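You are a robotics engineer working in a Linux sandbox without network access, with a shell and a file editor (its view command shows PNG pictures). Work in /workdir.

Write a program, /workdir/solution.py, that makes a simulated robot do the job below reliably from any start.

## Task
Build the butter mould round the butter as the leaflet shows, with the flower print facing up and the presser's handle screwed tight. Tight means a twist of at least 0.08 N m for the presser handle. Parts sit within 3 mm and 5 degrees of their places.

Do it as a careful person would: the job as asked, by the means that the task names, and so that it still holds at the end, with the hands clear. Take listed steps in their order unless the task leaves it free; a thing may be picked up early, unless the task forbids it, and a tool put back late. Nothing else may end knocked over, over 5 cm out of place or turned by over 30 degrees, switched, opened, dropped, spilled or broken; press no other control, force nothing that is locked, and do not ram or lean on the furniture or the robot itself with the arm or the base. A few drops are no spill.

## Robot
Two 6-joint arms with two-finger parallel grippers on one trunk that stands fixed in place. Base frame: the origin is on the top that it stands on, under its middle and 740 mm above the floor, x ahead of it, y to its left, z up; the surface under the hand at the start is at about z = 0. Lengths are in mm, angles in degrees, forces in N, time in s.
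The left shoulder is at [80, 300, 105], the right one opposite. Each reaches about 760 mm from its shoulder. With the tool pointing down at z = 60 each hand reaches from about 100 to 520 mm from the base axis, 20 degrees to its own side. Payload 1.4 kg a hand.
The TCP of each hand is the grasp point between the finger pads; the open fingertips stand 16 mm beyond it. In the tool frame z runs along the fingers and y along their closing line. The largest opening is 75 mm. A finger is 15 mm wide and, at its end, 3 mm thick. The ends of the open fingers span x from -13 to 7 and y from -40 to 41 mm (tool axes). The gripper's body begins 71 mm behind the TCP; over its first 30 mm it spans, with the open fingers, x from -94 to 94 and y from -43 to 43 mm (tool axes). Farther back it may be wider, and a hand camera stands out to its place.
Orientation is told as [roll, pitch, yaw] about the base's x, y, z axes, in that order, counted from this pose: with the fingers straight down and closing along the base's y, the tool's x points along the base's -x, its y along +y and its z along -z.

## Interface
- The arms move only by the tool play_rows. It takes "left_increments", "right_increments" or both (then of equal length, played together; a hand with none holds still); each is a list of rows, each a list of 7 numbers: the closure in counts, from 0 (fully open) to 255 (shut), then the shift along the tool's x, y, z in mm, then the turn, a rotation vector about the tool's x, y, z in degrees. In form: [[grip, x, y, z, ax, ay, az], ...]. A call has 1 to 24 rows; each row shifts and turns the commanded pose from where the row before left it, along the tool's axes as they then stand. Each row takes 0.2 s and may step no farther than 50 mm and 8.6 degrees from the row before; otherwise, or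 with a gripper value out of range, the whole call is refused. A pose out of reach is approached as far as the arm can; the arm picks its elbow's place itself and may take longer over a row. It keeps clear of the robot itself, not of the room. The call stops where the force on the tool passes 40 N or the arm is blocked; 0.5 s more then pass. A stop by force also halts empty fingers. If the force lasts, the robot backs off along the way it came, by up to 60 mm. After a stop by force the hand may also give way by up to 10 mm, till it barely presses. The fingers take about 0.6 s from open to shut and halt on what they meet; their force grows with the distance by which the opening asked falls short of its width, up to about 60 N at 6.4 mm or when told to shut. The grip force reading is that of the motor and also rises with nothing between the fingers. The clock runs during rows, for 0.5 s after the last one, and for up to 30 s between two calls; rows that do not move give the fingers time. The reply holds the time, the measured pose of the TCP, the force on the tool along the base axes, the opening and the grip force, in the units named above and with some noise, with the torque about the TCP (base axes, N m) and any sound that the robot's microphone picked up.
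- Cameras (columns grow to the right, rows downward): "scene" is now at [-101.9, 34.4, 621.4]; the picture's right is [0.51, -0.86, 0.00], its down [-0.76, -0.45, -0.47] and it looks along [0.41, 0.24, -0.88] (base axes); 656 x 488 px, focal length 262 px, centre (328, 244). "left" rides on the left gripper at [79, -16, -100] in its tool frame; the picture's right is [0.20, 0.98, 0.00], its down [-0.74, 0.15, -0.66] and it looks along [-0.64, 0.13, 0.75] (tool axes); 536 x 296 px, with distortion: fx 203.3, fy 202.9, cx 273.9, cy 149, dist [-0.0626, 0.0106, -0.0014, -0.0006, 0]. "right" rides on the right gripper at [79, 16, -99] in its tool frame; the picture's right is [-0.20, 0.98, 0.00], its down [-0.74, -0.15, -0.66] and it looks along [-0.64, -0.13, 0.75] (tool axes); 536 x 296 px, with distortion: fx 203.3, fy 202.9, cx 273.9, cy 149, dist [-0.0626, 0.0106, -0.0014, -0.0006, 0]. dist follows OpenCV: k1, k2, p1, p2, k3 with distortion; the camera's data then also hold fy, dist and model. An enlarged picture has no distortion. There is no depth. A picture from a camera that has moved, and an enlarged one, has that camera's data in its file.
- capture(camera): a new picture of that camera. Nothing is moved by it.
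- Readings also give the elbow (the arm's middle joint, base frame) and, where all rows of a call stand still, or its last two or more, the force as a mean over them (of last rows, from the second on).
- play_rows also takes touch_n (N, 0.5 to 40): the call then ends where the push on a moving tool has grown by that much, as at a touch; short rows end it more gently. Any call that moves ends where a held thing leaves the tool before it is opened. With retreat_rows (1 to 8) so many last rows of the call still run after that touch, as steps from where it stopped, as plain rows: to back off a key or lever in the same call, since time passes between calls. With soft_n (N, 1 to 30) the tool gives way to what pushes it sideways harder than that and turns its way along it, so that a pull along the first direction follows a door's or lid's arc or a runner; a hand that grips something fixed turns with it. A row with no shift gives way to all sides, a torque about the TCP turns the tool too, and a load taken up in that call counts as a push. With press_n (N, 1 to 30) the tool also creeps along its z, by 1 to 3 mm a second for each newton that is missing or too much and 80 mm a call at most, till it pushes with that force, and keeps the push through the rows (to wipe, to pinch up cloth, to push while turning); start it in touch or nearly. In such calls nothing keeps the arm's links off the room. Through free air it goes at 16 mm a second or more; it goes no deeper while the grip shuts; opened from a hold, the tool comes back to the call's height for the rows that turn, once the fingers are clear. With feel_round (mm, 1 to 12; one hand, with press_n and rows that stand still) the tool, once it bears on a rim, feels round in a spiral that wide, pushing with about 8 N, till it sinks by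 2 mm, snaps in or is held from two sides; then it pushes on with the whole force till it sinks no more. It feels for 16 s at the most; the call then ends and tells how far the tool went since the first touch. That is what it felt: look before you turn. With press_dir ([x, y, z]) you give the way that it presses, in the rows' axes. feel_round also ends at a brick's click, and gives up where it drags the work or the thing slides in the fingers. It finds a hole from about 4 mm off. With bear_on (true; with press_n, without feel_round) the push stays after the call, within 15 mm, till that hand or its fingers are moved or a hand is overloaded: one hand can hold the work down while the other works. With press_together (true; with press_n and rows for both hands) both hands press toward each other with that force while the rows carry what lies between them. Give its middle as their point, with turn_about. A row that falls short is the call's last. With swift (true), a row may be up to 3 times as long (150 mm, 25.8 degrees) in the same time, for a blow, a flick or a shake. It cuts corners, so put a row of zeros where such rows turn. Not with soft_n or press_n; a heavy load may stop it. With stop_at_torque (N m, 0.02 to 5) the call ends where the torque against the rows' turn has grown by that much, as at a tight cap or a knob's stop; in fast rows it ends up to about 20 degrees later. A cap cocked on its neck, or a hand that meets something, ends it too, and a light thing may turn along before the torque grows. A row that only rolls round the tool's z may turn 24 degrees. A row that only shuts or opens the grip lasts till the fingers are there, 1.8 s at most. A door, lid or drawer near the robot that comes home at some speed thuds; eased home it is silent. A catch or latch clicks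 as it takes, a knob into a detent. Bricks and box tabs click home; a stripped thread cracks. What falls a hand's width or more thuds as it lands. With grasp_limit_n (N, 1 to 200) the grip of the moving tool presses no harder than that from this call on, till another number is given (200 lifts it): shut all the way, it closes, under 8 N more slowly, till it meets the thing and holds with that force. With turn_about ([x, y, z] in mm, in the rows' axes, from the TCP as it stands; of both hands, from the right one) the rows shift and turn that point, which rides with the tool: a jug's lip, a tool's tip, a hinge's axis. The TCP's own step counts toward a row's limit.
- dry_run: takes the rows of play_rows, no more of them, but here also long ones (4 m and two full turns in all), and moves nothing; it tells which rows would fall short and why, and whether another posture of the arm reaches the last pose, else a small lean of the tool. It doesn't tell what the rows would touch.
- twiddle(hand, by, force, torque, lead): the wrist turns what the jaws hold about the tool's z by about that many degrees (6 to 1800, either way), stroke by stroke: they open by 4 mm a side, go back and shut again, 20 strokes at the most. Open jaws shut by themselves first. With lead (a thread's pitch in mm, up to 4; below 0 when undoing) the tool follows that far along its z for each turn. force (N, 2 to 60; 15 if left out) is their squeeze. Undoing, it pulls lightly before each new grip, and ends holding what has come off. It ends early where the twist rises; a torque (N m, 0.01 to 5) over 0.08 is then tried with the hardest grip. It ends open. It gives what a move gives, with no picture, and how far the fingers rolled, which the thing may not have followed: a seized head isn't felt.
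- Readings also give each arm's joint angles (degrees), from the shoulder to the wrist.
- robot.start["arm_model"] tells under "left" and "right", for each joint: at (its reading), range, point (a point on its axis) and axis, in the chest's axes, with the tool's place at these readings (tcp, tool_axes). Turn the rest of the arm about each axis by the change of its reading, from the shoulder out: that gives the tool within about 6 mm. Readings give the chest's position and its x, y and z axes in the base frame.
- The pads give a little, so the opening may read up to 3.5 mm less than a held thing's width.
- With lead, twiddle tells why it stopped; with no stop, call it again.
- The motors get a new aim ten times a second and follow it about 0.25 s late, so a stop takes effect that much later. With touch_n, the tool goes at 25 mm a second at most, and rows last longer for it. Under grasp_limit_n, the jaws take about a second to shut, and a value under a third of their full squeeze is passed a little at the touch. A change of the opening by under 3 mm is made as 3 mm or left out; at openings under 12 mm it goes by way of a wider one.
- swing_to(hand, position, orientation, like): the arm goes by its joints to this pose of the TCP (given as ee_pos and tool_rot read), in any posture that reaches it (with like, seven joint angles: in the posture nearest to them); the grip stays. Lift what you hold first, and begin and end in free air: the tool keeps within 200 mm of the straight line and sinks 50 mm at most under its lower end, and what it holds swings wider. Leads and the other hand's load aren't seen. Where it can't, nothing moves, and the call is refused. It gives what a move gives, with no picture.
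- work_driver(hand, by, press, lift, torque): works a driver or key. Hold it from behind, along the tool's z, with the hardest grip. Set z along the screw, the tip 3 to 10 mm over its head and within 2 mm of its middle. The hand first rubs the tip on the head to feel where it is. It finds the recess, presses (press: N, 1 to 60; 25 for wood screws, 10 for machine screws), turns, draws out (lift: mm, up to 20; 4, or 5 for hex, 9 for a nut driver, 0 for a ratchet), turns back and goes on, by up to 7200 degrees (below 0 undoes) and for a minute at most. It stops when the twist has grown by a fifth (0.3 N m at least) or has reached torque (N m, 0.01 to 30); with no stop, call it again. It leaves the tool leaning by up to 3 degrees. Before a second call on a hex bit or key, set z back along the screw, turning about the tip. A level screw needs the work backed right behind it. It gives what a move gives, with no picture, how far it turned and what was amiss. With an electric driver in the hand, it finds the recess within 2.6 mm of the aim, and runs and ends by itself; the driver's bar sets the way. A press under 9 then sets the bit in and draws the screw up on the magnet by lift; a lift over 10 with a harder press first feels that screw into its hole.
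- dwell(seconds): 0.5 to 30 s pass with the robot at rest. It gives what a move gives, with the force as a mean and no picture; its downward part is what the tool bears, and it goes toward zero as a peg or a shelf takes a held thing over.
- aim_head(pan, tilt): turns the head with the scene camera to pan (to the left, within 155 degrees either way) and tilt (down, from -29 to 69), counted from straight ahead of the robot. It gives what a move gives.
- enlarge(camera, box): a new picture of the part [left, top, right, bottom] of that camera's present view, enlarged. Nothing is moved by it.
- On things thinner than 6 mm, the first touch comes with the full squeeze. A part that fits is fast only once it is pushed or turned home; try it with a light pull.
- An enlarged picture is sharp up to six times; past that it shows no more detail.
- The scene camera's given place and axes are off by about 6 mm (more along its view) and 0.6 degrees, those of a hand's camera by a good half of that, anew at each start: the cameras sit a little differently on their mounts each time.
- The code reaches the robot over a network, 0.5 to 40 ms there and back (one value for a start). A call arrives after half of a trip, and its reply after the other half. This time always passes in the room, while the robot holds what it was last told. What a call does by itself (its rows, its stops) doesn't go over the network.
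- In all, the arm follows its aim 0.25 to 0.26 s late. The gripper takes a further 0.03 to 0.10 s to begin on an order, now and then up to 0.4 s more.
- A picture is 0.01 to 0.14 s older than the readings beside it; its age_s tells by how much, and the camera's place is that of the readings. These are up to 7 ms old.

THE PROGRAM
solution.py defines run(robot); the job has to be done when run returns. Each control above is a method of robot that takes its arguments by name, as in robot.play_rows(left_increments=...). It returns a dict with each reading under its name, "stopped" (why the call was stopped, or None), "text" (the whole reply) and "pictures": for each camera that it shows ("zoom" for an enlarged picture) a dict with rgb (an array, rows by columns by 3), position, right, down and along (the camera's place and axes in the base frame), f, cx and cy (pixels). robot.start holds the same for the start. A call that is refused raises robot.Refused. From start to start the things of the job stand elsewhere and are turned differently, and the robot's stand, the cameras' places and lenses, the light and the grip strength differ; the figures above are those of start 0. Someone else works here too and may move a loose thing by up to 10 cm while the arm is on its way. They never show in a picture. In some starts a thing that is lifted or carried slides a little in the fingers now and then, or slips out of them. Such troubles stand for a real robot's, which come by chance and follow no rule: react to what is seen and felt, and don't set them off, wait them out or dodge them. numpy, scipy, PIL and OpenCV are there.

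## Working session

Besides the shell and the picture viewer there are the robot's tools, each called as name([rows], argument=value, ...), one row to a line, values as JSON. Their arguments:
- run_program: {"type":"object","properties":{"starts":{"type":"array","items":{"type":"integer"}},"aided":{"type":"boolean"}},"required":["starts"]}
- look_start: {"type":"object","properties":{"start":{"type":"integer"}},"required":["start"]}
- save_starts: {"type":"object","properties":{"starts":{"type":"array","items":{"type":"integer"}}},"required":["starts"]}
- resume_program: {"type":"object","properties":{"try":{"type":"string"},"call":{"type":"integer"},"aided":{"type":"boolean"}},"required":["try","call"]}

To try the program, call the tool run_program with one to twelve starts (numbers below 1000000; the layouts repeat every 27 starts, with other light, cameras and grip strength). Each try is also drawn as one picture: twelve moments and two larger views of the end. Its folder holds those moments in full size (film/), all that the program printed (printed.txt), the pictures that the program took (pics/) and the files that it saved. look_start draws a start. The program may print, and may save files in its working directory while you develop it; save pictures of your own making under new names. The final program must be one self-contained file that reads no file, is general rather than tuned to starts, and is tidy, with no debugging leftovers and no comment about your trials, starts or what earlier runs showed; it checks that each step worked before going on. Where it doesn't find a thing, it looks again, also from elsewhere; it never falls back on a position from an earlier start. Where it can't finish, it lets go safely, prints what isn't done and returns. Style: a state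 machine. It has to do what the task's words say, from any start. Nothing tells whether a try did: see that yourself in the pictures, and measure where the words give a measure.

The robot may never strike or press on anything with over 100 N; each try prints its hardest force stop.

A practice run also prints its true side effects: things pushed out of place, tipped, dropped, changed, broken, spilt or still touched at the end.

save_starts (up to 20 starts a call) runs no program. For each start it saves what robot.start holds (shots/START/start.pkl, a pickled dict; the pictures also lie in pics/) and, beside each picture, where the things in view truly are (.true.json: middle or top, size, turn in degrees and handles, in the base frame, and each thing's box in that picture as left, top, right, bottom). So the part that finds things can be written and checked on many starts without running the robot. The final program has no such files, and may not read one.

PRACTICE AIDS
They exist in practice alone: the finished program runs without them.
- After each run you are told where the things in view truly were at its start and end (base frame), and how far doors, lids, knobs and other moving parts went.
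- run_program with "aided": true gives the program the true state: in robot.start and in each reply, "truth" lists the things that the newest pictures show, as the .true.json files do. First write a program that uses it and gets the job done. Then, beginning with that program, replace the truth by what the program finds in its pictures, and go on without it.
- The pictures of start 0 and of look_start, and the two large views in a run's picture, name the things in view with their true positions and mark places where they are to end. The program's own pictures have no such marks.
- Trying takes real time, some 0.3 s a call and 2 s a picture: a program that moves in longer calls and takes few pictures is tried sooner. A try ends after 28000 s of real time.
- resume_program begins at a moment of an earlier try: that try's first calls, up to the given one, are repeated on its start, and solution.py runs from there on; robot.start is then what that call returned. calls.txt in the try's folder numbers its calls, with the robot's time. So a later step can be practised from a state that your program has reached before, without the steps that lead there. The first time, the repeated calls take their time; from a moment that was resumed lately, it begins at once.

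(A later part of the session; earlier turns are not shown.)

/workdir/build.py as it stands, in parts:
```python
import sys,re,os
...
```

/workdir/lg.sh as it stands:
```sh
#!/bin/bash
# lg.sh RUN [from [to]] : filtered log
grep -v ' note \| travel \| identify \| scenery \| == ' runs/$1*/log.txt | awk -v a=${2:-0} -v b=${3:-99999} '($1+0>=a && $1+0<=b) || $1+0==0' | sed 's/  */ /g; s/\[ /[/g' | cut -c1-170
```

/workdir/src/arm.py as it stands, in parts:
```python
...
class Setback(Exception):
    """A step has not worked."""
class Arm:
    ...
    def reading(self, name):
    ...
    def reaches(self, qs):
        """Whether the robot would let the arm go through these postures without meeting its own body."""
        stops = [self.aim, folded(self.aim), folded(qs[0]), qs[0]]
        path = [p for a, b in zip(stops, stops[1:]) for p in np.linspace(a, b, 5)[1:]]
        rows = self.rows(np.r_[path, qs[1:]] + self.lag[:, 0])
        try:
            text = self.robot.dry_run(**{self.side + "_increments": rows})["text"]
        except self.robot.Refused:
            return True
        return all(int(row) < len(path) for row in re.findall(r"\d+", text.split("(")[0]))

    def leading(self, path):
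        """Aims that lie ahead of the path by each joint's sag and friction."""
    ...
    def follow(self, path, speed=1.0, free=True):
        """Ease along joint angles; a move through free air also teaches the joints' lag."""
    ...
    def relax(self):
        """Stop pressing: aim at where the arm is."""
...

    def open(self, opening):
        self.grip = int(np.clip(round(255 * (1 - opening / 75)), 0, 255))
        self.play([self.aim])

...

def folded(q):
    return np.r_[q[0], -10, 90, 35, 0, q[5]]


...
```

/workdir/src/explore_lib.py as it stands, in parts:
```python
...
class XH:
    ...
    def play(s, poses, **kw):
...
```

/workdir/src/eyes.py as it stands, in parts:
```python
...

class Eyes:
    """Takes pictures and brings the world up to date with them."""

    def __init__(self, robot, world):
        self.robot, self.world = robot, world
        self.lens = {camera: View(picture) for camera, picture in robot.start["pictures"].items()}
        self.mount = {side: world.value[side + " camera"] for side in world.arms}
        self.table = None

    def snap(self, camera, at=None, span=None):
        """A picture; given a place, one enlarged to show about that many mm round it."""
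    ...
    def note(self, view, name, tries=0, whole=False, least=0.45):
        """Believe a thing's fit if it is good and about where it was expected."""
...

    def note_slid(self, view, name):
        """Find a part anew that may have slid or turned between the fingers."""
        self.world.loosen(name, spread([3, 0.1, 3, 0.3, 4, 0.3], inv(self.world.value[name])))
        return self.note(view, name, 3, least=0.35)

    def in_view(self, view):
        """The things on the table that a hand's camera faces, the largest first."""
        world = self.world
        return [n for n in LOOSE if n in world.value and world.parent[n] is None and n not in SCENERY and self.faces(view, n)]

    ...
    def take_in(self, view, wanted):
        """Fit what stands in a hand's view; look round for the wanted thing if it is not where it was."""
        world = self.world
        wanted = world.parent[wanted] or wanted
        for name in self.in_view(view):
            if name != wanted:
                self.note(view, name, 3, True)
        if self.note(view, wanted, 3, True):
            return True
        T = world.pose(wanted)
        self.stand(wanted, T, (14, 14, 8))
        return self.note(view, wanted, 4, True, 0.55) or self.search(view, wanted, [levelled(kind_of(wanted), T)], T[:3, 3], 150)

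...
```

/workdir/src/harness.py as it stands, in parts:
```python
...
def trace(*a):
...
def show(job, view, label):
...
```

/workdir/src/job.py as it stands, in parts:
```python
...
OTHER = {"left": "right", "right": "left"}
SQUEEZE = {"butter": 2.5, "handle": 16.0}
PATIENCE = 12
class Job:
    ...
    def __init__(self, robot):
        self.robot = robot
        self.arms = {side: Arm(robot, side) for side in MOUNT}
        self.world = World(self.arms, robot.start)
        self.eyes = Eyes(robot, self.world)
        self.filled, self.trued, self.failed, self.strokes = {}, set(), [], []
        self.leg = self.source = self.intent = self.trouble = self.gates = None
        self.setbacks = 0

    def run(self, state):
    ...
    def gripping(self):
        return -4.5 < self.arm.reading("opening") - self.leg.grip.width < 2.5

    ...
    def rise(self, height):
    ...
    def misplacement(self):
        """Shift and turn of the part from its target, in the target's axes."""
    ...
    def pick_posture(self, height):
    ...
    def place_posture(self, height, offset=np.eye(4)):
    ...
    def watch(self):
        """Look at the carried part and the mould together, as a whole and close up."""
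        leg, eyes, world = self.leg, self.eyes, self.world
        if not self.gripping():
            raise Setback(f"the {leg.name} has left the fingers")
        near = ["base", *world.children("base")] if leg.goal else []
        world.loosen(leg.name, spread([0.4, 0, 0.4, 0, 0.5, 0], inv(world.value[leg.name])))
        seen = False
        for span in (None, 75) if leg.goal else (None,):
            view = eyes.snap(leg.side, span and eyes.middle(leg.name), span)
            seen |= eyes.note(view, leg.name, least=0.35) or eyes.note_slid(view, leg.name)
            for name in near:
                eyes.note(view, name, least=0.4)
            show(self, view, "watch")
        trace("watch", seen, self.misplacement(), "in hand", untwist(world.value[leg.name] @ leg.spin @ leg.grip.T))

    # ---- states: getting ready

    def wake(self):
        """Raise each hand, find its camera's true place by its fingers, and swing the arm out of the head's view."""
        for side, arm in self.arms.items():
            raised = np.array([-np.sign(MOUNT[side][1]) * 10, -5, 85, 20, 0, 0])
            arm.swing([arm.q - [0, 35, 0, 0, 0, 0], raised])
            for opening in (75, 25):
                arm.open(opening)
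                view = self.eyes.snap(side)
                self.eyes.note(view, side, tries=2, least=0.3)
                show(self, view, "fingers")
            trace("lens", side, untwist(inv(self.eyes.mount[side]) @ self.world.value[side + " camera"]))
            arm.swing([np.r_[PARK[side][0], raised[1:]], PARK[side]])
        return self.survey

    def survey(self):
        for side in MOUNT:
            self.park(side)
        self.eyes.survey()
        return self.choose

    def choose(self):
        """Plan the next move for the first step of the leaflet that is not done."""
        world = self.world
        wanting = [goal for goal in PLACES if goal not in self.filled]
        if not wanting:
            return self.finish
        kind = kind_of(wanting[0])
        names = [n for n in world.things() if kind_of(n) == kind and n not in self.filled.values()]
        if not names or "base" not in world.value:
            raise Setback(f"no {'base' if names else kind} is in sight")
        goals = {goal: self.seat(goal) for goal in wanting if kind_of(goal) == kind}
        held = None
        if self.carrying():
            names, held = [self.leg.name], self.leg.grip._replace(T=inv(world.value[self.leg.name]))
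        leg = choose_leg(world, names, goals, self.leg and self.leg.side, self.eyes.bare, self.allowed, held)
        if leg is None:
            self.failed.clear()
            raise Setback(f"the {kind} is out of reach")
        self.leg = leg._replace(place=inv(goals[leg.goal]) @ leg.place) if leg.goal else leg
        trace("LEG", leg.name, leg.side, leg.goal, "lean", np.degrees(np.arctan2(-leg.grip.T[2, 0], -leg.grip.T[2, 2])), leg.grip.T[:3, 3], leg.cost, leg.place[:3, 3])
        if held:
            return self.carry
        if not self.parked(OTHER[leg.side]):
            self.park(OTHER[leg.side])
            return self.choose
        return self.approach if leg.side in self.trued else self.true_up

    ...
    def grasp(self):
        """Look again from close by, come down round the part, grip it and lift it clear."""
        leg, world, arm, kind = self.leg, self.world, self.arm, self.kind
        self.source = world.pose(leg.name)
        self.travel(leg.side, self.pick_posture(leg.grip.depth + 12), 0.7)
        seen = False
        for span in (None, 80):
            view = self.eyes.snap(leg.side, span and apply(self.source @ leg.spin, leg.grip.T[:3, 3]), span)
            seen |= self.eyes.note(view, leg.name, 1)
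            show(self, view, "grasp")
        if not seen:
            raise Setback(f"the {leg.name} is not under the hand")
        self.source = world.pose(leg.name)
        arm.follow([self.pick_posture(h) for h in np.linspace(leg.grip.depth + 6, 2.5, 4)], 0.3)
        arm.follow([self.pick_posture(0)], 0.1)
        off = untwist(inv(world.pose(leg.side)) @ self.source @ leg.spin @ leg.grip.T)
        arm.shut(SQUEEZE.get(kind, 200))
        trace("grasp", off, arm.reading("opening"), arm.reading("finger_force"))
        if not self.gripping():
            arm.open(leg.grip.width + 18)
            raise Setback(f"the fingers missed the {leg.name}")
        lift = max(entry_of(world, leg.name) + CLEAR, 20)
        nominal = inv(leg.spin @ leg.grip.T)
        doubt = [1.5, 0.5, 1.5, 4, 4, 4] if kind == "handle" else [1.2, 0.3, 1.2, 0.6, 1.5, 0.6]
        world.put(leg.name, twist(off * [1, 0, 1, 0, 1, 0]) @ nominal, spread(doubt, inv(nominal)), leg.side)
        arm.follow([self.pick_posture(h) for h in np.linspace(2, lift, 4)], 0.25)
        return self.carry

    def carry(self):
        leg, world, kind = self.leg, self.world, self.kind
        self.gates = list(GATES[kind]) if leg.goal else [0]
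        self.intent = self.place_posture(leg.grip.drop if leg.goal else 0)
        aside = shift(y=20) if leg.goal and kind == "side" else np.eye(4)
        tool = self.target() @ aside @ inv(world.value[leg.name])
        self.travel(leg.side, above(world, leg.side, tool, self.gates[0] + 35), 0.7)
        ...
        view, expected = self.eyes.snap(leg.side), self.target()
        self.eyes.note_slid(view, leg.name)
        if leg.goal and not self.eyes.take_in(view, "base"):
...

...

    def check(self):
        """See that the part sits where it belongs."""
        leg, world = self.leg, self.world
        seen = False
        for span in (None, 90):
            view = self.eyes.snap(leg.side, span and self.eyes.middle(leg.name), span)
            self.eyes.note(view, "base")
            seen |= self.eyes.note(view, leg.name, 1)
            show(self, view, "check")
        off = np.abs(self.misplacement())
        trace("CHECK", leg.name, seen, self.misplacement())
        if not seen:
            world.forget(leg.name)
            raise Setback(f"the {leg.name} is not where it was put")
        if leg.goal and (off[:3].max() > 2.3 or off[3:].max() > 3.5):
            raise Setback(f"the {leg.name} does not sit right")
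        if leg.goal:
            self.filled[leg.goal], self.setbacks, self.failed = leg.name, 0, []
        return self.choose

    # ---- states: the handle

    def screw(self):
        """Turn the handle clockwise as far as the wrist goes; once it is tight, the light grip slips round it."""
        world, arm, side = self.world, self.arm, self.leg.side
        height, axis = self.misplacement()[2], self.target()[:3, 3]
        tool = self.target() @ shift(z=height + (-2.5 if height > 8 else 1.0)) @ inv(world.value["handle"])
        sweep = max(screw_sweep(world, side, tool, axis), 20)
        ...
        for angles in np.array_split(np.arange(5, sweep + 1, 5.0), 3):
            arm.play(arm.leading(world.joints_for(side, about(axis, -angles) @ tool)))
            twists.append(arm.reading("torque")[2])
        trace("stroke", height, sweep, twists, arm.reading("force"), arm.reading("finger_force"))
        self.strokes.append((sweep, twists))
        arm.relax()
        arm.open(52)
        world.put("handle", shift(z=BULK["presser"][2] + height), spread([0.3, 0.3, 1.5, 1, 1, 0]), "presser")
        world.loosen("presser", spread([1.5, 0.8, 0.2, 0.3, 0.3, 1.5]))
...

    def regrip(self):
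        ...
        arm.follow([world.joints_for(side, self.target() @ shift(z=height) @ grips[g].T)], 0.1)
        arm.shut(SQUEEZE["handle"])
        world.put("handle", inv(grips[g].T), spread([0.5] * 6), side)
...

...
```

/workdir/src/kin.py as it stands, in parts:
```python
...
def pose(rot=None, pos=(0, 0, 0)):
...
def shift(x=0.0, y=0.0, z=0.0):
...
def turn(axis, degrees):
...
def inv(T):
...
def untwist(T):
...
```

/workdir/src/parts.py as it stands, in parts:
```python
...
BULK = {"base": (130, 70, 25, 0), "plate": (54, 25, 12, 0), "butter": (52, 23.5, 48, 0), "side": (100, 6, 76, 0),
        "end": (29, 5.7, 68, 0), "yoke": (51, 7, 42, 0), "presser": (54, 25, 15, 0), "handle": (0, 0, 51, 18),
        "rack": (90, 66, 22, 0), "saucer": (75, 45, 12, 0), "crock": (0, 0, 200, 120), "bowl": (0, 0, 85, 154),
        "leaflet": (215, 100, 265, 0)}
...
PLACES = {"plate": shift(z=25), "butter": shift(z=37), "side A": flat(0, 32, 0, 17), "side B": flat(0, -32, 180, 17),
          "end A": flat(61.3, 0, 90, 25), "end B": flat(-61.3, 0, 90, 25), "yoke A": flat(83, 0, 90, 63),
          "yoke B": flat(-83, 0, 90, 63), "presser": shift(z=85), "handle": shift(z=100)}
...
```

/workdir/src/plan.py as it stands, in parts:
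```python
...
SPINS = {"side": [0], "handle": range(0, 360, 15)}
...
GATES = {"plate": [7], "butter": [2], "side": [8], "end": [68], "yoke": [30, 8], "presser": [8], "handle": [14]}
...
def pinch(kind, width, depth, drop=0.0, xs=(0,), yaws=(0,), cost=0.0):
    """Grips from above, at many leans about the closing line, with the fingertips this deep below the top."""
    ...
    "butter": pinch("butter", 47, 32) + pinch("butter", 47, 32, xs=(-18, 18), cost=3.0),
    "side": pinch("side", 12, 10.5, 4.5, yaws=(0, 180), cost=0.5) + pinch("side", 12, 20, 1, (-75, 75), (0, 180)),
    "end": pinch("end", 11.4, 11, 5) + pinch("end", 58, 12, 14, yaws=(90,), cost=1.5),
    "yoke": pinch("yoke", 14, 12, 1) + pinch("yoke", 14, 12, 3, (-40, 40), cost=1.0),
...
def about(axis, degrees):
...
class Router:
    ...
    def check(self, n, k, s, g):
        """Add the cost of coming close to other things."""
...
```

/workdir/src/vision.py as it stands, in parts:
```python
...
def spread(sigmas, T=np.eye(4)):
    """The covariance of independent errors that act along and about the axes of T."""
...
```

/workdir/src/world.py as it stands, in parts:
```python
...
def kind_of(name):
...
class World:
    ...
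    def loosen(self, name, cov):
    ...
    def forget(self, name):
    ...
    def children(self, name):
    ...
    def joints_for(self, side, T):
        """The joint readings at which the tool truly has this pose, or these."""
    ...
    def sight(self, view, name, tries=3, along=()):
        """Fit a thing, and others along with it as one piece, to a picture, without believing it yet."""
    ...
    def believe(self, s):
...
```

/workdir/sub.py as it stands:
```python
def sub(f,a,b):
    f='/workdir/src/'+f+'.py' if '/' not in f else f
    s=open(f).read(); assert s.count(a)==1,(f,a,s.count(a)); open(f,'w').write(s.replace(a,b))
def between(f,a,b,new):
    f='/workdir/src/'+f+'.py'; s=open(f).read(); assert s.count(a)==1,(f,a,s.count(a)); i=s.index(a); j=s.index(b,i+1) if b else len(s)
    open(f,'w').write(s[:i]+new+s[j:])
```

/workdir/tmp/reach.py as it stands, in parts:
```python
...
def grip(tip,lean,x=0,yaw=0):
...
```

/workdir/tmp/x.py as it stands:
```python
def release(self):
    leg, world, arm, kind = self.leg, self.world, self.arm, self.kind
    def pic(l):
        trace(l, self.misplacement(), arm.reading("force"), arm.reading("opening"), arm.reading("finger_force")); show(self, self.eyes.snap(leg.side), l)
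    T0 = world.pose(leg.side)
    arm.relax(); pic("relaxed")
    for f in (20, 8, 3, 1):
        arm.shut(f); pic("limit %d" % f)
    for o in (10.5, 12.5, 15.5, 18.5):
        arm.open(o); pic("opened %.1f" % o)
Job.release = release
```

```bash
cd /workdir
python3 - <<'E'
from sub import *
between('eyes','    def note_slid(','    def in_view(','''    def recheck(self, view, name, mishap):
        """Fit a part where it is thought to be, unless it fits clearly better after a mishap of this covariance."""
        world = self.world
        s = world.sight(view, name, 0)
        if s.amount > 12 and merit(s) < 0.55:
            world.loosen(name, mishap)
            moved = world.sight(view, name, 4)
            better = moved.amount > 0.6 * s.amount and merit(moved) > max(merit(s) + 0.1, 0.42) + 2 / moved.amount
            trace(" MISHAP" if better else " no mishap", name, s.support, s.weakest, int(s.amount), "->", moved.support, moved.weakest, int(moved.amount), moved.move)
            if better:
                world.believe(moved)
                return True
            world.loosen(name, -mishap)
        good = s.support > 0.35 and s.amount > 8 and s.surprise < 30
        trace(" note", name, s.support, s.weakest, int(s.amount), s.surprise, s.move, good)
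        if good:
            world.believe(s)
        return good

    def note_held(self, view, name):
        return self.recheck(view, name, spread([3, 0.1, 3, 0.3, 4, 0.3], inv(self.world.value[name])))

    def note_mould(self, view):
        """Fit the base and each part on it; returns those that were seen."""
        self.note(view, "base", least=0.4)
        return {name for name in self.world.children("base")
                if self.recheck(view, name, spread([1, 1, 3, 6, 1.5, 0.5] if kind_of(name) == "side" else [2, 2, 4, 3, 3, 3]))}

''')
sub('eyes','''

class Eyes:''','''

def merit(sighting):
    return (sighting.support + sighting.weakest) / 2


class Eyes:''')
sub('eyes','''        if self.note(view, wanted, 3, True):
            return True''','''        if self.note(view, wanted, 3, True) or world.children(wanted) and self.note(view, wanted, 3):
            return True''')
between('arm','    def open(','\n\ndef folded','''    def open(self, opening, rows=1, force=200):
        self.grip = int(np.clip(round(255 * (1 - opening / 75)), 0, 255))
        self.play([self.aim] * rows, grasp_limit_n=force)

    def shut(self, force):
        self.open(0, 3, force)
''')
between('job','        near = ["base"','    # ---- states: getting ready','''        world.loosen(leg.name, spread([0.4, 0, 0.4, 0, 0.5, 0], inv(world.value[leg.name])))
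        for span in (None, 75) if leg.goal else (None,):
            view = eyes.snap(leg.side, span and eyes.middle(leg.name), span)
            eyes.note_held(view, leg.name)
            if leg.goal:
                eyes.note_mould(view)
            show(self, view, "watch")
        trace("watch", self.misplacement(), "in hand", untwist(world.value[leg.name] @ leg.spin @ leg.grip.T))

    def close(self):
        """Grip firmly; the butter is held by an opening just under its width, which squeezes it with a few newtons."""
        arm, width = self.arm, self.leg.grip.width
        if self.kind != "butter":
            return arm.shut(HANDLE_SQUEEZE if self.kind == "handle" else 200)
        for opening in width - np.array([1.9, 2.5, 3.1]):
            arm.open(width + 3)
            arm.open(opening, 4)
            trace("butter", opening, arm.reading("opening"), arm.reading("finger_force"))
            if arm.reading("finger_force") > 2:
                break

    def astray(self, goal, name):
        """Whether a part lies too far from a place; a side board also has to stand upright for the yokes."""
        kind, T = kind_of(name), inv(self.world.pose("base") @ PLACES[goal]) @ self.world.pose(name)
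        middle = shift(z=BULK[kind][2] / 2)
        offs = [untwist(inv(middle) @ T @ middle @ turn("z", spin)) for spin in SPINS.get(kind, [0, 180])]
        off = min(offs, key=np.linalg.norm) * [1, 1, 1, 2.5 if kind == "side" else 1, 1, kind != "handle"]
        trace("  off", name, off)
        return np.linalg.norm(off[:3]) > (2.0 if kind == "butter" else 2.6) or np.linalg.norm(off[3:]) > 4

''')
sub('job','SQUEEZE = {"butter": 2.5, "handle": 16.0}','HANDLE_SQUEEZE = 16.0')
sub('job','arm.shut(SQUEEZE.get(kind, 200))','self.close()')
sub('job','arm.shut(SQUEEZE["handle"])','self.close()')
sub('job','''        return -4.5 < self.arm.reading("opening") - self.leg.grip.width < 2.5''','''        return -4.5 < self.arm.reading("opening") - self.leg.grip.width < 2.5 and self.arm.reading("finger_force") > 1''')
sub('job','self.eyes.note_slid(view, leg.name)','self.eyes.note_held(view, leg.name)')
sub('job','''        arm.relax()
        arm.open(leg.grip.width + (7''','''        arm.relax()
        if kind != "butter":
            arm.shut(8)
        arm.open(leg.grip.width + 2.5, force=8)
        arm.open(leg.grip.width + (7''')
between('job','    def check(self):','    # ---- states: the handle','''    def check(self):
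        """See from two heights that the part sits where it belongs, and that those before it still do."""
        leg, world, eyes, seen = self.leg, self.world, self.eyes, set()
        for height in (0, 55):
            if height:
                self.rise(height)
            for span in (None, 90 + height):
                view = eyes.snap(leg.side, span and eyes.middle(leg.name), span)
                if leg.goal:
                    seen |= eyes.note_mould(view)
                elif eyes.note(view, leg.name, 1):
                    seen.add(leg.name)
                show(self, view, "check")
        trace("CHECK", leg.name, leg.name in seen, self.misplacement())
        if leg.name not in seen:
            world.forget(leg.name)
            raise Setback(f"the {leg.name} is not where it was put")
        if leg.goal:
            self.filled[leg.goal] = leg.name
        amiss = [self.filled.pop(goal) for goal, name in list(self.filled.items()) if self.astray(goal, name)]
        if amiss:
            raise Setback(f"the {amiss[0]} does not sit right")
        if len(self.filled) > self.progress:
            self.progress, self.setbacks, self.failed = len(self.filled), 0, []
        return self.choose

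''')
sub('job','self.setbacks = 0\n','self.setbacks = self.progress = 0\n')
sub('job','''        if not names or "base" not in''','''        names = [n for n in names if world.parent[n] == "base"] or names
        if not names or "base" not in''')
sub('job','''            arm.play(arm.leading(world.joints_for(side, about(axis, -angles) @ tool)))
            twists.append(arm.reading("torque")[2])
''','''            try:
                arm.play(arm.leading(world.joints_for(side, about(axis, -angles) @ tool)))
            except Setback as stop:
                if "left the tool" not in str(stop):
                    raise
            twists.append(arm.reading("torque")[2])
''')
sub('job','''        arm.follow([self.pick_posture(h) for h in np.linspace(2, lift, 4)], 0.25)
''','''        if leg.goal and kind == "side" and np.abs(self.misplacement()[:3]).max() < 4:
            self.gates = list(GATES[kind])
            arm.follow([self.place_posture(5)], 0.15, free=False)
            return self.line_up
        arm.follow([self.pick_posture(h) for h in np.linspace(2, lift, 4)], 0.25)
''')
sub('plan','pinch("side", 12, 20, 1, (-75, 75), (0, 180)),','pinch("side", 12, 20, 1, (-75, 75), (0, 180))\n    + pinch("side", 12, 24, 1, (-88, 88), (0, 180), 1.5),')
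E
echo "PATIENCE=4" > tmp/x.py; python3 build.py dev - - tmp/x.py; grep -h ' allowed' runs/022_start33/log.txt | head -12 | sed 's/  */ /g'
```

```text
1944 lines
 25 28 allowed left [ -82.63 -30.71 150.46 62.28 4.56 -113.98] False
 26 28 allowed left [ -80.4 -30.85 150.01 64.56 9.28 -111.96] False
 27 28 allowed left [ -77.33 -29.49 151.78 58.39 -5.51 -108.66] False
 28 28 allowed left [ -80.95 -31.72 154.04 54.25 -9.41 -112.53] False
 29 28 allowed right [91.93 43.2 68.05 63.8 -8.7 60.29] False
 30 28 allowed right [ 73.64 22.91 100.4 47.09 2.8 -16.12] True
 31 28 allowed left [-69.67 10. 117.79 47.52 -1.73 20.25] True
 32 28 allowed right [90.24 46.27 63.19 67.95 -4.27 58.88] False
 33 28 allowed right [ 74.3 27.42 94.14 53.63 1.35 -15.65] True
 34 28 allowed right [ 93.69 40.53 72.48 59.91 -13.25 61.61] False
 35 28 allowed right [ 72.93 18.63 106.48 40.53 4.36 -16.52] True
 36 28 allowed right [ 72.15 14.59 112.39 33.9 6.02 -16.84] True
```

```bash
cd /workdir; python3 - <<'E'
from sub import *
sub('job','''            self.gates = list(GATES[kind])
            arm.follow([self.place_posture(5)], 0.15, free=False)
''','''            self.gates = [-2]
''')
sub('arm','''        return all(int(row) < len(path)''','''        trace("  dry", len(path), len(rows), text[:200].replace("\\n", " "))
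        return all(int(row) < len(path)''')
E
sed -i "s/ == '/ == \\\\| dry \\\\| no mishap \\\\| off '/" lg.sh; cat lg.sh | tail -1; python3 build.py dev - - tmp/x.py
```

```text
grep -v ' note \| travel \| identify \| scenery \| == \| dry \| no mishap \| off ' runs/$1*/log.txt | awk -v a=${2:-0} -v b=${3:-99999} '($1+0>=a && $1+0<=b) || $1+0==0' | sed 's/  */ /g; s/\[ /[/g' | cut -c1-170
1944 lines
```

run_program(starts=[37,38,39,40,41,42,43,44,45,46,47,60], aided=true)

```text
start 37: the program ran to its end; ended at 287 s after 277 calls; force stops 0; side effects: none; picture: runs/025_start37/film.png
truly, at the start (base frame, mm): butter mould base middle [301.0, -212.0, 18.0], turned 178.0 degrees; flower print plate middle [79.0, -611.0, 6.0], turned -68.0 degrees; chilled butter block middle [243.0, -376.0, 24.0], turned -156.0 degrees; grooved side board middle [370.0, 47.0, 46.0], turned -68.0 degrees; end board middle [302.0, -31.0, 42.0], turned 22.0 degrees; clamping yoke middle [292.0, 244.0, 21.0], turned -88.0 degrees; grooved side board middle [327.0, 30.0, 46.0], turned -68.0 degrees; end board middle [267.0, 56.0, 42.0], turned 22.0 degrees; clamping yoke middle [164.0, -77.0, 21.0], turned -134.0 degrees; presser plate middle [237.0, -694.0, 15.0], turned -92.0 degrees; presser handle middle [206.0, -542.0, 17.0], turned 12.0 degrees; leaflet middle [610.0, -365.0, 133.0], turned -91.0 degrees; butter saucer middle [335.0, -520.0, 6.0], turned -89.0 degrees; board rack middle [327.0, 30.0, 11.0], turned -68.0 degrees; cream crock middle [584.0, 203.0, 97.0], turned -89.0 degrees
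truly, at the end (base frame, mm): butter mould base middle [301.0, -212.0, 18.0], turned 178.0 degrees; flower print plate middle [301.0, -213.0, 34.0], turned -2.0 degrees; chilled butter block middle [302.0, -212.0, 64.0], turned 177.0 degrees; grooved side board middle [302.0, -180.0, 58.0], turned -2.0 degrees; end board middle [362.0, -215.0, 62.0], turned -2.0 degrees; clamping yoke middle [292.0, 244.0, 21.0], turned -88.0 degrees; grooved side board middle [300.0, -244.0, 58.0], turned 178.0 degrees; end board middle [267.0, 56.0, 42.0], turned 22.0 degrees; clamping yoke middle [164.0, -77.0, 21.0], turned -134.0 degrees; presser plate middle [237.0, -694.0, 15.0], turned -92.0 degrees; presser handle middle [206.0, -542.0, 17.0], turned 12.0 degrees
Not done: butter, end A, end B, yoke A, yoke B, presser, handle (the butter is out of reach).

start 38: the program ran to its end; ended at 33 s after 29 calls; force stops 0; side effects: none; picture: runs/025_start38/film.png
truly, at the start (base frame, mm): butter mould base middle [297.0, -202.0, 18.0], turned 17.0 degrees; flower print plate middle [91.0, -433.0, 6.0], turned -4.0 degrees; chilled butter block middle [359.0, -631.0, 24.0], turned -25.0 degrees; grooved side board middle [389.0, 41.0, 46.0], turned -126.0 degrees; end board middle [287.0, 57.0, 42.0], turned -36.0 degrees; clamping yoke middle [146.0, 116.0, 21.0], turned 27.0 degrees; grooved side board middle [352.0, 68.0, 46.0], turned -126.0 degrees; end board middle [342.0, 133.0, 42.0], turned -36.0 degrees; clamping yoke middle [408.0, 260.0, 21.0], turned 163.0 degrees; presser plate middle [230.0, -718.0, 15.0], turned 106.0 degrees; presser handle middle [446.0, -436.0, 17.0], turned 177.0 degrees; leaflet middle [583.0, -301.0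, 133.0], turned -89.0 degrees; butter saucer middle [347.0, -460.0, 6.0], turned -90.0 degrees; cream crock middle [604.0, 260.0, 97.0], turned -90.0 degrees; board rack middle [352.0, 68.0, 11.0], turned -126.0 degrees; milk setting bowl middle [591.0, -690.0, 42.0], turned -90.0 degrees
truly, at the end (base frame, mm): butter mould base middle [297.0, -202.0, 18.0], turned 17.0 degrees; flower print plate middle [91.0, -433.0, 6.0], turned -4.0 degrees; chilled butter block middle [359.0, -631.0, 24.0], turned -25.0 degrees; grooved side board middle [389.0, 41.0, 46.0], turned -126.0 degrees; end board middle [287.0, 57.0, 42.0], turned -36.0 degrees; clamping yoke middle [146.0, 116.0, 21.0], turned 27.0 degrees; grooved side board middle [352.0, 68.0, 46.0], turned -126.0 degrees; end board middle [342.0, 133.0, 42.0], turned -36.0 degrees; clamping yoke middle [408.0, 260.0, 21.0], turned 163.0 degrees; presser plate middle [230.0, -718.0, 15.0], turned 106.0 degrees; presser handle middle [446.0, -436.0, 17.0], turned 177.0 degrees
Not done: plate, butter, side A, side B, end A, end B, yoke A, yoke B, presser, handle (no plate is in sight).

start 39: the program ran to its end; ended at 155 s after 143 calls; force stops 0; side effects: none; picture: runs/025_start39/film.png
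truly, at the start (base frame, mm): butter mould base middle [394.0, 231.0, 18.0], turned -7.0 degrees; flower print plate middle [180.0, 46.0, 6.0], turned 39.0 degrees; chilled butter block middle [411.0, 69.0, 24.0], turned -1.0 degrees; grooved side board middle [359.0, 425.0, 46.0], turned -111.0 degrees; end board middle [256.0, 414.0, 42.0], turned -21.0 degrees; clamping yoke middle [105.0, 547.0, 21.0], turned -92.0 degrees; grooved side board middle [316.0, 442.0, 46.0], turned -111.0 degrees; end board middle [289.0, 502.0, 42.0], turned -21.0 degrees; clamping yoke middle [140.0, 446.0, 21.0], turned -5.0 degrees; presser plate middle [155.0, -186.0, 15.0], turned 118.0 degrees; presser handle middle [274.0, -268.0, 17.0], turned -138.0 degrees; milk setting bowl middle [582.0, -293.0, 42.0], turned -92.0 degrees; board rack middle [316.0, 442.0, 11.0], turned -111.0 degrees; butter saucer middle [345.0, -55.0, 6.0], turned -92.0 degrees; cream crock middle [624.0, 656.0, 97.0], turned -92.0 degrees
truly, at the end (base frame, mm): butter mould base middle [394.0, 231.0, 18.0], turned -7.0 degrees; flower print plate middle [393.0, 232.0, 34.0], turned 174.0 degrees; chilled butter block middle [392.0, 232.0, 64.0], turned -7.0 degrees; grooved side board middle [358.0, 425.0, 46.0], turned -111.0 degrees; end board middle [256.0, 414.0, 42.0], turned -21.0 degrees; clamping yoke middle [105.0, 547.0, 21.0], turned -92.0 degrees; grooved side board middle [390.0, 200.0, 58.0], turned 173.0 degrees; end board middle [289.0, 502.0, 42.0], turned -21.0 degrees; clamping yoke middle [140.0, 446.0, 21.0], turned -5.0 degrees; presser plate middle [155.0, -186.0, 15.0], turned 118.0 degrees; presser handle middle [274.0, -268.0, 17.0], turned -138.0 degrees
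Not done: butter, side B, end A, end B, yoke A, yoke B, presser, handle (the butter is out of reach).

start 40: the program ran to its end; ended at 150 s after 140 calls; force stops 0; side effects: none; picture: runs/025_start40/film.png
truly, at the start (base frame, mm): butter mould base middle [441.0, -189.0, 18.0], turned 176.0 degrees; flower print plate middle [163.0, -484.0, 6.0], turned -93.0 degrees; chilled butter block middle [339.0, -558.0, 24.0], turned -69.0 degrees; grooved side board middle [288.0, 6.0, 46.0], turned -88.0 degrees; end board middle [198.0, -45.0, 42.0], turned 2.0 degrees; clamping yoke middle [385.0, 126.0, 21.0], turned -122.0 degrees; grooved side board middle [242.0, 4.0, 46.0], turned -88.0 degrees; end board middle [194.0, 49.0, 42.0], turned 2.0 degrees; clamping yoke middle [436.0, -4.0, 21.0], turned -127.0 degrees; presser plate middle [462.0, -694.0, 15.0], turned -171.0 degrees; presser handle middle [289.0, -388.0, 17.0], turned -32.0 degrees; cream crock middle [517.0, 284.0, 97.0], turned -76.0 degrees; butter saucer middle [443.0, -477.0, 6.0], turned -76.0 degrees; board rack middle [242.0, 4.0, 11.0], turned -88.0 degrees; leaflet middle [706.0, -142.0, 133.0], turned -75.0 degrees
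truly, at the end (base frame, mm): butter mould base middle [441.0, -189.0, 18.0], turned 176.0 degrees; flower print plate middle [441.0, -188.0, 34.0], turned -4.0 degrees; chilled butter block middle [440.0, -189.0, 64.0], turned -5.0 degrees; grooved side board middle [287.0, 6.0, 46.0], turned -88.0 degrees; end board middle [197.0, -45.0, 42.0], turned 2.0 degrees; clamping yoke middle [385.0, 126.0, 21.0], turned -122.0 degrees; grooved side board middle [439.0, -221.0, 58.0], turned 176.0 degrees; end board middle [193.0, 49.0, 42.0], turned 3.0 degrees; clamping yoke middle [436.0, -4.0, 21.0], turned -127.0 degrees; presser plate middle [462.0, -694.0, 15.0], turned -171.0 degrees; presser handle middle [289.0, -388.0, 17.0], turned -32.0 degrees
Not done: plate, butter, side B, end A, end B, yoke A, yoke B, presser, handle (the plate is out of reach).

start 41: the program ran to its end; ended at 73 s after 54 calls; force stops 0; side effects: none; picture: runs/025_start41/film.png
truly, at the start (base frame, mm): butter mould base middle [437.0, -196.0, 18.0], turned -98.0 degrees; flower print plate middle [155.0, -169.0, 6.0], turned 27.0 degrees; chilled butter block middle [129.0, -476.0, 24.0], turned 40.0 degrees; grooved side board middle [343.0, 79.0, 46.0], turned -86.0 degrees; end board middle [254.0, 26.0, 42.0], turned 4.0 degrees; clamping yoke middle [166.0, 204.0, 21.0], turned 170.0 degrees; grooved side board middle [297.0, 76.0, 46.0], turned -86.0 degrees; end board middle [248.0, 119.0, 42.0], turned 4.0 degrees; clamping yoke middle [261.0, 307.0, 21.0], turned -121.0 degrees; presser plate middle [200.0, -672.0, 15.0], turned -131.0 degrees; presser handle middle [312.0, -591.0, 17.0], turned -149.0 degrees; butter saucer middle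 [342.0, -439.0, 6.0], turned -90.0 degrees; cream crock middle [598.0, 280.0, 97.0], turned -90.0 degrees; board rack middle [297.0, 76.0, 11.0], turned -86.0 degrees; leaflet middle [656.0, -126.0, 133.0], turned -92.0 degrees; milk setting bowl middle [587.0, -670.0, 42.0], turned -90.0 degrees
truly, at the end (base frame, mm): butter mould base middle [437.0, -196.0, 18.0], turned -98.0 degrees; flower print plate middle [438.0, -196.0, 34.0], turned -98.0 degrees; chilled butter block middle [129.0, -476.0, 24.0], turned 40.0 degrees; grooved side board middle [343.0, 79.0, 46.0], turned -86.0 degrees; end board middle [254.0, 26.0, 42.0], turned 4.0 degrees; clamping yoke middle [166.0, 204.0, 21.0], turned 170.0 degrees; grooved side board middle [297.0, 76.0, 46.0], turned -86.0 degrees; end board middle [248.0, 119.0, 42.0], turned 4.0 degrees; clamping yoke middle [261.0, 307.0, 21.0], turned -121.0 degrees; presser plate middle [200.0, -672.0, 15.0], turned -131.0 degrees; presser handle middle [312.0, -591.0, 17.0], turned -149.0 degrees
Not done: plate, butter, side A, side B, end A, end B, yoke A, yoke B, presser, handle (no plate is in sight).

start 42: the program ran to its end; ended at 159 s after 142 calls; force stops 0; side effects: none; picture: runs/025_start42/film.png
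truly, at the start (base frame, mm): butter mould base middle [263.0, -75.0, 18.0], turned -23.0 degrees; flower print plate middle [464.0, -65.0, 6.0], turned -87.0 degrees; chilled butter block middle [264.0, -321.0, 24.0], turned 86.0 degrees; grooved side board middle [337.0, 241.0, 46.0], turned -92.0 degrees; end board middle [243.0, 197.0, 42.0], turned -2.0 degrees; clamping yoke middle [99.0, 97.0, 21.0], turned -167.0 degrees; grooved side board middle [291.0, 243.0, 46.0], turned -92.0 degrees; end board middle [246.0, 291.0, 42.0], turned -2.0 degrees; clamping yoke middle [163.0, 221.0, 21.0], turned 27.0 degrees; presser plate middle [338.0, -465.0, 15.0], turned -76.0 degrees; presser handle middle [461.0, -455.0, 17.0], turned -45.0 degrees; butter saucer middle [413.0, -287.0, 6.0], turned -79.0 degrees; board rack middle [291.0, 243.0, 11.0], turned -92.0 degrees; cream crock middle [528.0, 468.0, 97.0], turned -79.0 degrees; leaflet middle [615.0, 101.0, 133.0], turned -87.0 degrees; milk setting bowl middle [697.0, -467.0, 42.0], turned -79.0 degrees
truly, at the end (base frame, mm): butter mould base middle [263.0, -75.0, 18.0], turned -23.0 degrees; flower print plate middle [264.0, -75.0, 34.0], turned 157.0 degrees; chilled butter block middle [263.0, -73.0, 64.0], turned -23.0 degrees; grooved side board middle [336.0, 241.0, 46.0], turned -92.0 degrees; end board middle [243.0, 197.0, 42.0], turned -2.0 degrees; clamping yoke middle [99.0, 97.0, 21.0], turned -167.0 degrees; grooved side board middle [250.0, -104.0, 58.0], turned 157.0 degrees; end board middle [246.0, 291.0, 42.0], turned -2.0 degrees; clamping yoke middle [163.0, 221.0, 21.0], turned 27.0 degrees; presser plate middle [338.0, -465.0, 15.0], turned -76.0 degrees; presser handle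 middle [461.0, -455.0, 17.0], turned -45.0 degrees
Not done: plate, side A, side B, end A, end B, yoke A, yoke B, presser, handle (the plate is out of reach).

start 43: the program ran to its end; ended at 188 s after 178 calls; force stops 0; side effects: none; picture: runs/025_start43/film.png
truly, at the start (base frame, mm): butter mould base middle [295.0, 129.0, 18.0], turned 154.0 degrees; flower print plate middle [199.0, -36.0, 6.0], turned -69.0 degrees; chilled butter block middle [405.0, -117.0, 28.0], turned 66.0 degrees; grooved side board middle [468.0, 354.0, 46.0], turned -104.0 degrees; end board middle [368.0, 330.0, 42.0], turned -14.0 degrees; clamping yoke middle [173.0, 460.0, 21.0], turned 141.0 degrees; grooved side board middle [424.0, 365.0, 46.0], turned -104.0 degrees; end board middle [390.0, 421.0, 42.0], turned -14.0 degrees; clamping yoke middle [418.0, 595.0, 21.0], turned -99.0 degrees; presser plate middle [225.0, -253.0, 15.0], turned 173.0 degrees; presser handle middle [341.0, -241.0, 17.0], turned -11.0 degrees; milk setting bowl middle [507.0, -406.0, 42.0], turned -103.0 degrees; butter saucer middle [412.0, -108.0, 6.0], turned -129.0 degrees; board rack middle [424.0, 365.0, 11.0], turned -104.0 degrees; leaflet middle [657.0, -20.0, 133.0], turned -102.0 degrees
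truly, at the end (base frame, mm): butter mould base middle [295.0, 129.0, 18.0], turned 154.0 degrees; flower print plate middle [296.0, 129.0, 34.0], turned -26.0 degrees; chilled butter block middle [297.0, 129.0, 64.0], turned 153.0 degrees; grooved side board middle [310.0, 158.0, 58.0], turned -26.0 degrees; end board middle [368.0, 330.0, 42.0], turned -14.0 degrees; clamping yoke middle [173.0, 460.0, 21.0], turned 141.0 degrees; grooved side board middle [281.0, 101.0, 58.0], turned 153.0 degrees; end board middle [390.0, 421.0, 42.0], turned -14.0 degrees; clamping yoke middle [418.0, 595.0, 21.0], turned -99.0 degrees; presser plate middle [225.0, -253.0, 15.0], turned 173.0 degrees; presser handle middle [341.0, -241.0, 17.0], turned -11.0 degrees
Not done: butter, end A, end B, yoke A, yoke B, presser, handle (the butter is out of reach).

start 44: the program ran to its end; ended at 38 s after 43 calls; force stops 0; side effects: none; picture: runs/025_start44/film.png
truly, at the start (base frame, mm): butter mould base middle [442.0, 178.0, 18.0], turned 64.0 degrees; flower print plate middle [205.0, 63.0, 6.0], turned -67.0 degrees; chilled butter block middle [265.0, 182.0, 24.0], turned -112.0 degrees; grooved side board middle [553.0, 455.0, 46.0], turned -101.0 degrees; end board middle [454.0, 427.0, 42.0], turned -11.0 degrees; clamping yoke middle [321.0, 567.0, 21.0], turned 27.0 degrees; grooved side board middle [508.0, 464.0, 46.0], turned -101.0 degrees; end board middle [472.0, 519.0, 42.0], turned -11.0 degrees; clamping yoke middle [221.0, 404.0, 21.0], turned 173.0 degrees; presser plate middle [130.0, -106.0, 15.0], turned 139.0 degrees; presser handle middle [357.0, -189.0, 17.0], turned -71.0 degrees; milk setting bowl middle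 [531.0, -328.0, 42.0], turned -104.0 degrees; butter saucer middle [348.0, -46.0, 6.0], turned -104.0 degrees; board rack middle [508.0, 464.0, 11.0], turned -101.0 degrees
truly, at the end (base frame, mm): butter mould base middle [442.0, 178.0, 18.0], turned 64.0 degrees; flower print plate middle [205.0, 63.0, 6.0], turned -67.0 degrees; chilled butter block middle [265.0, 182.0, 24.0], turned -112.0 degrees; grooved side board middle [553.0, 455.0, 46.0], turned -101.0 degrees; end board middle [454.0, 427.0, 42.0], turned -11.0 degrees; clamping yoke middle [321.0, 567.0, 21.0], turned 27.0 degrees; grooved side board middle [508.0, 464.0, 46.0], turned -101.0 degrees; end board middle [472.0, 519.0, 42.0], turned -11.0 degrees; clamping yoke middle [221.0, 404.0, 21.0], turned 173.0 degrees; presser plate middle [130.0, -106.0, 15.0], turned 139.0 degrees; presser handle middle [357.0, -189.0, 17.0], turned -71.0 degrees
Not done: plate, butter, side A, side B, end A, end B, yoke A, yoke B, presser, handle (no plate is in sight).

start 45: the program ran to its end; ended at 224 s after 214 calls; force stops 0; side effects: none; picture: runs/025_start45/film.png
truly, at the start (base frame, mm): butter mould base middle [259.0, -223.0, 18.0], turned -85.0 degrees; flower print plate middle [112.0, -468.0, 6.0], turned 134.0 degrees; chilled butter block middle [433.0, -261.0, 24.0], turned 134.0 degrees; grooved side board middle [259.0, 90.0, 46.0], turned -76.0 degrees; end board middle [180.0, 23.0, 42.0], turned 14.0 degrees; clamping yoke middle [411.0, -161.0, 21.0], turned -61.0 degrees; grooved side board middle [214.0, 79.0, 46.0], turned -76.0 degrees; end board middle [158.0, 114.0, 42.0], turned 14.0 degrees; clamping yoke middle [252.0, 272.0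, 21.0], turned 50.0 degrees; presser plate middle [156.0, -606.0, 15.0], turned 25.0 degrees; presser handle middle [406.0, -690.0, 17.0], turned -177.0 degrees; butter saucer middle [392.0, -450.0, 6.0], turned -82.0 degrees; cream crock middle [548.0, 298.0, 97.0], turned -82.0 degrees; board rack middle [214.0, 79.0, 11.0], turned -76.0 degrees; leaflet middle [651.0, -146.0, 133.0], turned -89.0 degrees; milk setting bowl middle [666.0, -645.0, 42.0], turned -82.0 degrees
truly, at the end (base frame, mm): butter mould base middle [258.0, -223.0, 18.0], turned -86.0 degrees; chilled butter block middle [257.0, -223.0, 64.0], turned -86.0 degrees; grooved side board middle [227.0, -226.0, 58.0], turned 95.0 degrees; end board middle [180.0, 23.0, 42.0], turned 14.0 degrees; clamping yoke middle [411.0, -161.0, 21.0], turned -61.0 degrees; grooved side board middle [290.0, -221.0, 58.0], turned -85.0 degrees; end board middle [158.0, 114.0, 42.0], turned 14.0 degrees; clamping yoke middle [252.0, 272.0, 21.0], turned 50.0 degrees; presser plate middle [156.0, -606.0, 15.0], turned 25.0 degrees; presser handle middle [406.0, -690.0, 17.0], turned -177.0 degrees
Not done: butter, end A, end B, yoke A, yoke B, presser, handle (the butter is out of reach).

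start 46: the program ran to its end; ended at 222 s after 185 calls; force stops 0; side effects: none; picture: runs/025_start46/film.png
truly, at the start (base frame, mm): butter mould base middle [293.0, 56.0, 18.0], turned -96.0 degrees; flower print plate middle [102.0, -94.0, 6.0], turned -144.0 degrees; chilled butter block middle [462.0, 7.0, 24.0], turned 65.0 degrees; grooved side board middle [424.0, 310.0, 46.0], turned -84.0 degrees; end board middle [338.0, 253.0, 42.0], turned 6.0 degrees; clamping yoke middle [154.0, 166.0, 21.0], turned 171.0 degrees; grooved side board middle [379.0, 305.0, 46.0], turned -84.0 degrees; end board middle [328.0, 347.0, 42.0], turned 6.0 degrees; clamping yoke middle [204.0, 408.0, 21.0], turned -164.0 degrees; presser plate middle [212.0, -306.0, 15.0], turned 71.0 degrees; presser handle middle [223.0, -195.0, 17.0], turned -14.0 degrees; board rack middle [379.0, 305.0, 11.0], turned -84.0 degrees; butter saucer middle [333.0, -189.0, 6.0], turned -96.0 degrees; milk setting bowl middle [553.0, -444.0, 42.0], turned -96.0 degrees; cream crock middle [661.0, 500.0, 97.0], turned -96.0 degrees; leaflet middle [646.0, -33.0, 133.0], turned -101.0 degrees
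truly, at the end (base frame, mm): butter mould base middle [293.0, 56.0, 18.0], turned -96.0 degrees; chilled butter block middle [291.0, 56.0, 64.0], turned 84.0 degrees; grooved side board middle [325.0, 52.0, 58.0], turned -96.0 degrees; end board middle [338.0, 253.0, 42.0], turned 6.0 degrees; clamping yoke middle [154.0, 166.0, 21.0], turned 171.0 degrees; grooved side board middle [261.0, 59.0, 58.0], turned 84.0 degrees; end board middle [328.0, 347.0, 42.0], turned 6.0 degrees; clamping yoke middle [204.0, 408.0, 21.0], turned -164.0 degrees; presser plate middle [212.0, -306.0, 15.0], turned 71.0 degrees; presser handle middle [223.0, -195.0, 17.0], turned -14.0 degrees
Not done: butter, end A, end B, yoke A, yoke B, presser, handle (the butter is out of reach).

start 47: the program ran to its end; ended at 188 s after 145 calls; force stops 0; side effects: bm butter on the floor; picture: runs/025_start47/film.png
truly, at the start (base frame, mm): butter mould base middle [423.0, -207.0, 18.0], turned 115.0 degrees; flower print plate middle [204.0, -281.0, 6.0], turned -64.0 degrees; chilled butter block middle [97.0, -459.0, 24.0], turned 80.0 degrees; grooved side board middle [240.0, 48.0, 46.0], turned -96.0 degrees; end board middle [144.0, 11.0, 42.0], turned -6.0 degrees; clamping yoke middle [372.0, 357.0, 21.0], turned 108.0 degrees; grooved side board middle [194.0, 53.0, 46.0], turned -96.0 degrees; end board middle [153.0, 104.0, 42.0], turned -6.0 degrees; clamping yoke middle [415.0, 89.0, 21.0], turned 91.0 degrees; presser plate middle [205.0, -572.0, 15.0], turned 161.0 degrees; presser handle middle [360.0, -616.0, 17.0], turned 158.0 degrees; butter saucer middle [332.0, -444.0, 6.0], turned -94.0 degrees; cream crock middle [633.0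, 258.0, 97.0], turned -94.0 degrees; leaflet middle [661.0, -288.0, 133.0], turned -93.0 degrees; board rack middle [194.0, 53.0, 11.0], turned -96.0 degrees; milk setting bowl middle [562.0, -689.0, 42.0], turned -94.0 degrees
truly, at the end (base frame, mm): butter mould base middle [423.0, -207.0, 18.0], turned 115.0 degrees; flower print plate middle [424.0, -207.0, 34.0], turned 114.0 degrees; chilled butter block middle [-277.0, -954.0, -716.0], turned -137.0 degrees; grooved side board middle [240.0, 48.0, 46.0], turned -96.0 degrees; end board middle [144.0, 11.0, 42.0], turned -6.0 degrees; clamping yoke middle [372.0, 357.0, 21.0], turned 108.0 degrees; grooved side board middle [194.0, 53.0, 46.0], turned -96.0 degrees; end board middle [153.0, 104.0, 42.0], turned -6.0 degrees; clamping yoke middle [415.0, 89.0, 21.0], turned 91.0 degrees; presser plate middle [205.0, -572.0, 15.0], turned 161.0 degrees; presser handle middle [360.0, -616.0, 17.0], turned 158.0 degrees; leaflet middle [661.0, -288.0, 133.0], turned -93.0 degrees; butter saucer middle [332.0, -444.0, 6.0], turned -94.0 degrees; board rack middle [194.0, 53.0, 11.0], turned -96.0 degrees
Not done: butter, side A, side B, end A, end B, yoke A, yoke B, presser, handle (the fingers missed the butter).

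start 60: the program ran to its end; ended at 61 s after 456 calls; force stops 0; side effects: none; picture: runs/025_start60/film.png
truly, at the start (base frame, mm): butter mould base middle [391.0, 300.0, 18.0], turned -12.0 degrees; flower print plate middle [31.0, 143.0, 6.0], turned -149.0 degrees; chilled butter block middle [180.0, 218.0, 24.0], turned -60.0 degrees; grooved side board middle [363.0, 528.0, 46.0], turned -125.0 degrees; end board middle [261.0, 542.0, 42.0], turned -35.0 degrees; clamping yoke middle [140.0, 638.0, 21.0], turned -6.0 degrees; grooved side board middle [325.0, 554.0, 46.0], turned -125.0 degrees; end board middle [315.0, 619.0, 42.0], turned -35.0 degrees; clamping yoke middle [308.0, 703.0, 21.0], turned -108.0 degrees; presser plate middle [181.0, -155.0, 15.0], turned 21.0 degrees; presser handle middle [403.0, 104.0, 17.0], turned 97.0 degrees; milk setting bowl middle [501.0, -244.0, 42.0], turned -96.0 degrees; leaflet middle [646.0, 222.0, 133.0], turned -93.0 degrees; board rack middle [325.0, 554.0, 11.0], turned -125.0 degrees; butter saucer middle [280.0, 9.0, 6.0], turned -96.0 degrees
truly, at the end (base frame, mm): butter mould base middle [391.0, 300.0, 18.0], turned -12.0 degrees; flower print plate middle [-56.0, 108.0, 6.0], turned -150.0 degrees; chilled butter block middle [180.0, 218.0, 24.0], turned -60.0 degrees; grooved side board middle [363.0, 528.0, 46.0], turned -125.0 degrees; end board middle [261.0, 542.0, 42.0], turned -35.0 degrees; clamping yoke middle [140.0, 638.0, 21.0], turned -6.0 degrees; grooved side board middle [325.0, 554.0, 46.0], turned -125.0 degrees; end board middle [315.0, 619.0, 42.0], turned -35.0 degrees; clamping yoke middle [308.0, 703.0, 21.0], turned -108.0 degrees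; presser plate middle [181.0, -155.0, 15.0], turned 21.0 degrees; presser handle middle [403.0, 104.0, 17.0], turned 97.0 degrees
Not done: plate, butter, side A, side B, end A, end B, yoke A, yoke B, presser, handle (the plate is out of reach).
```

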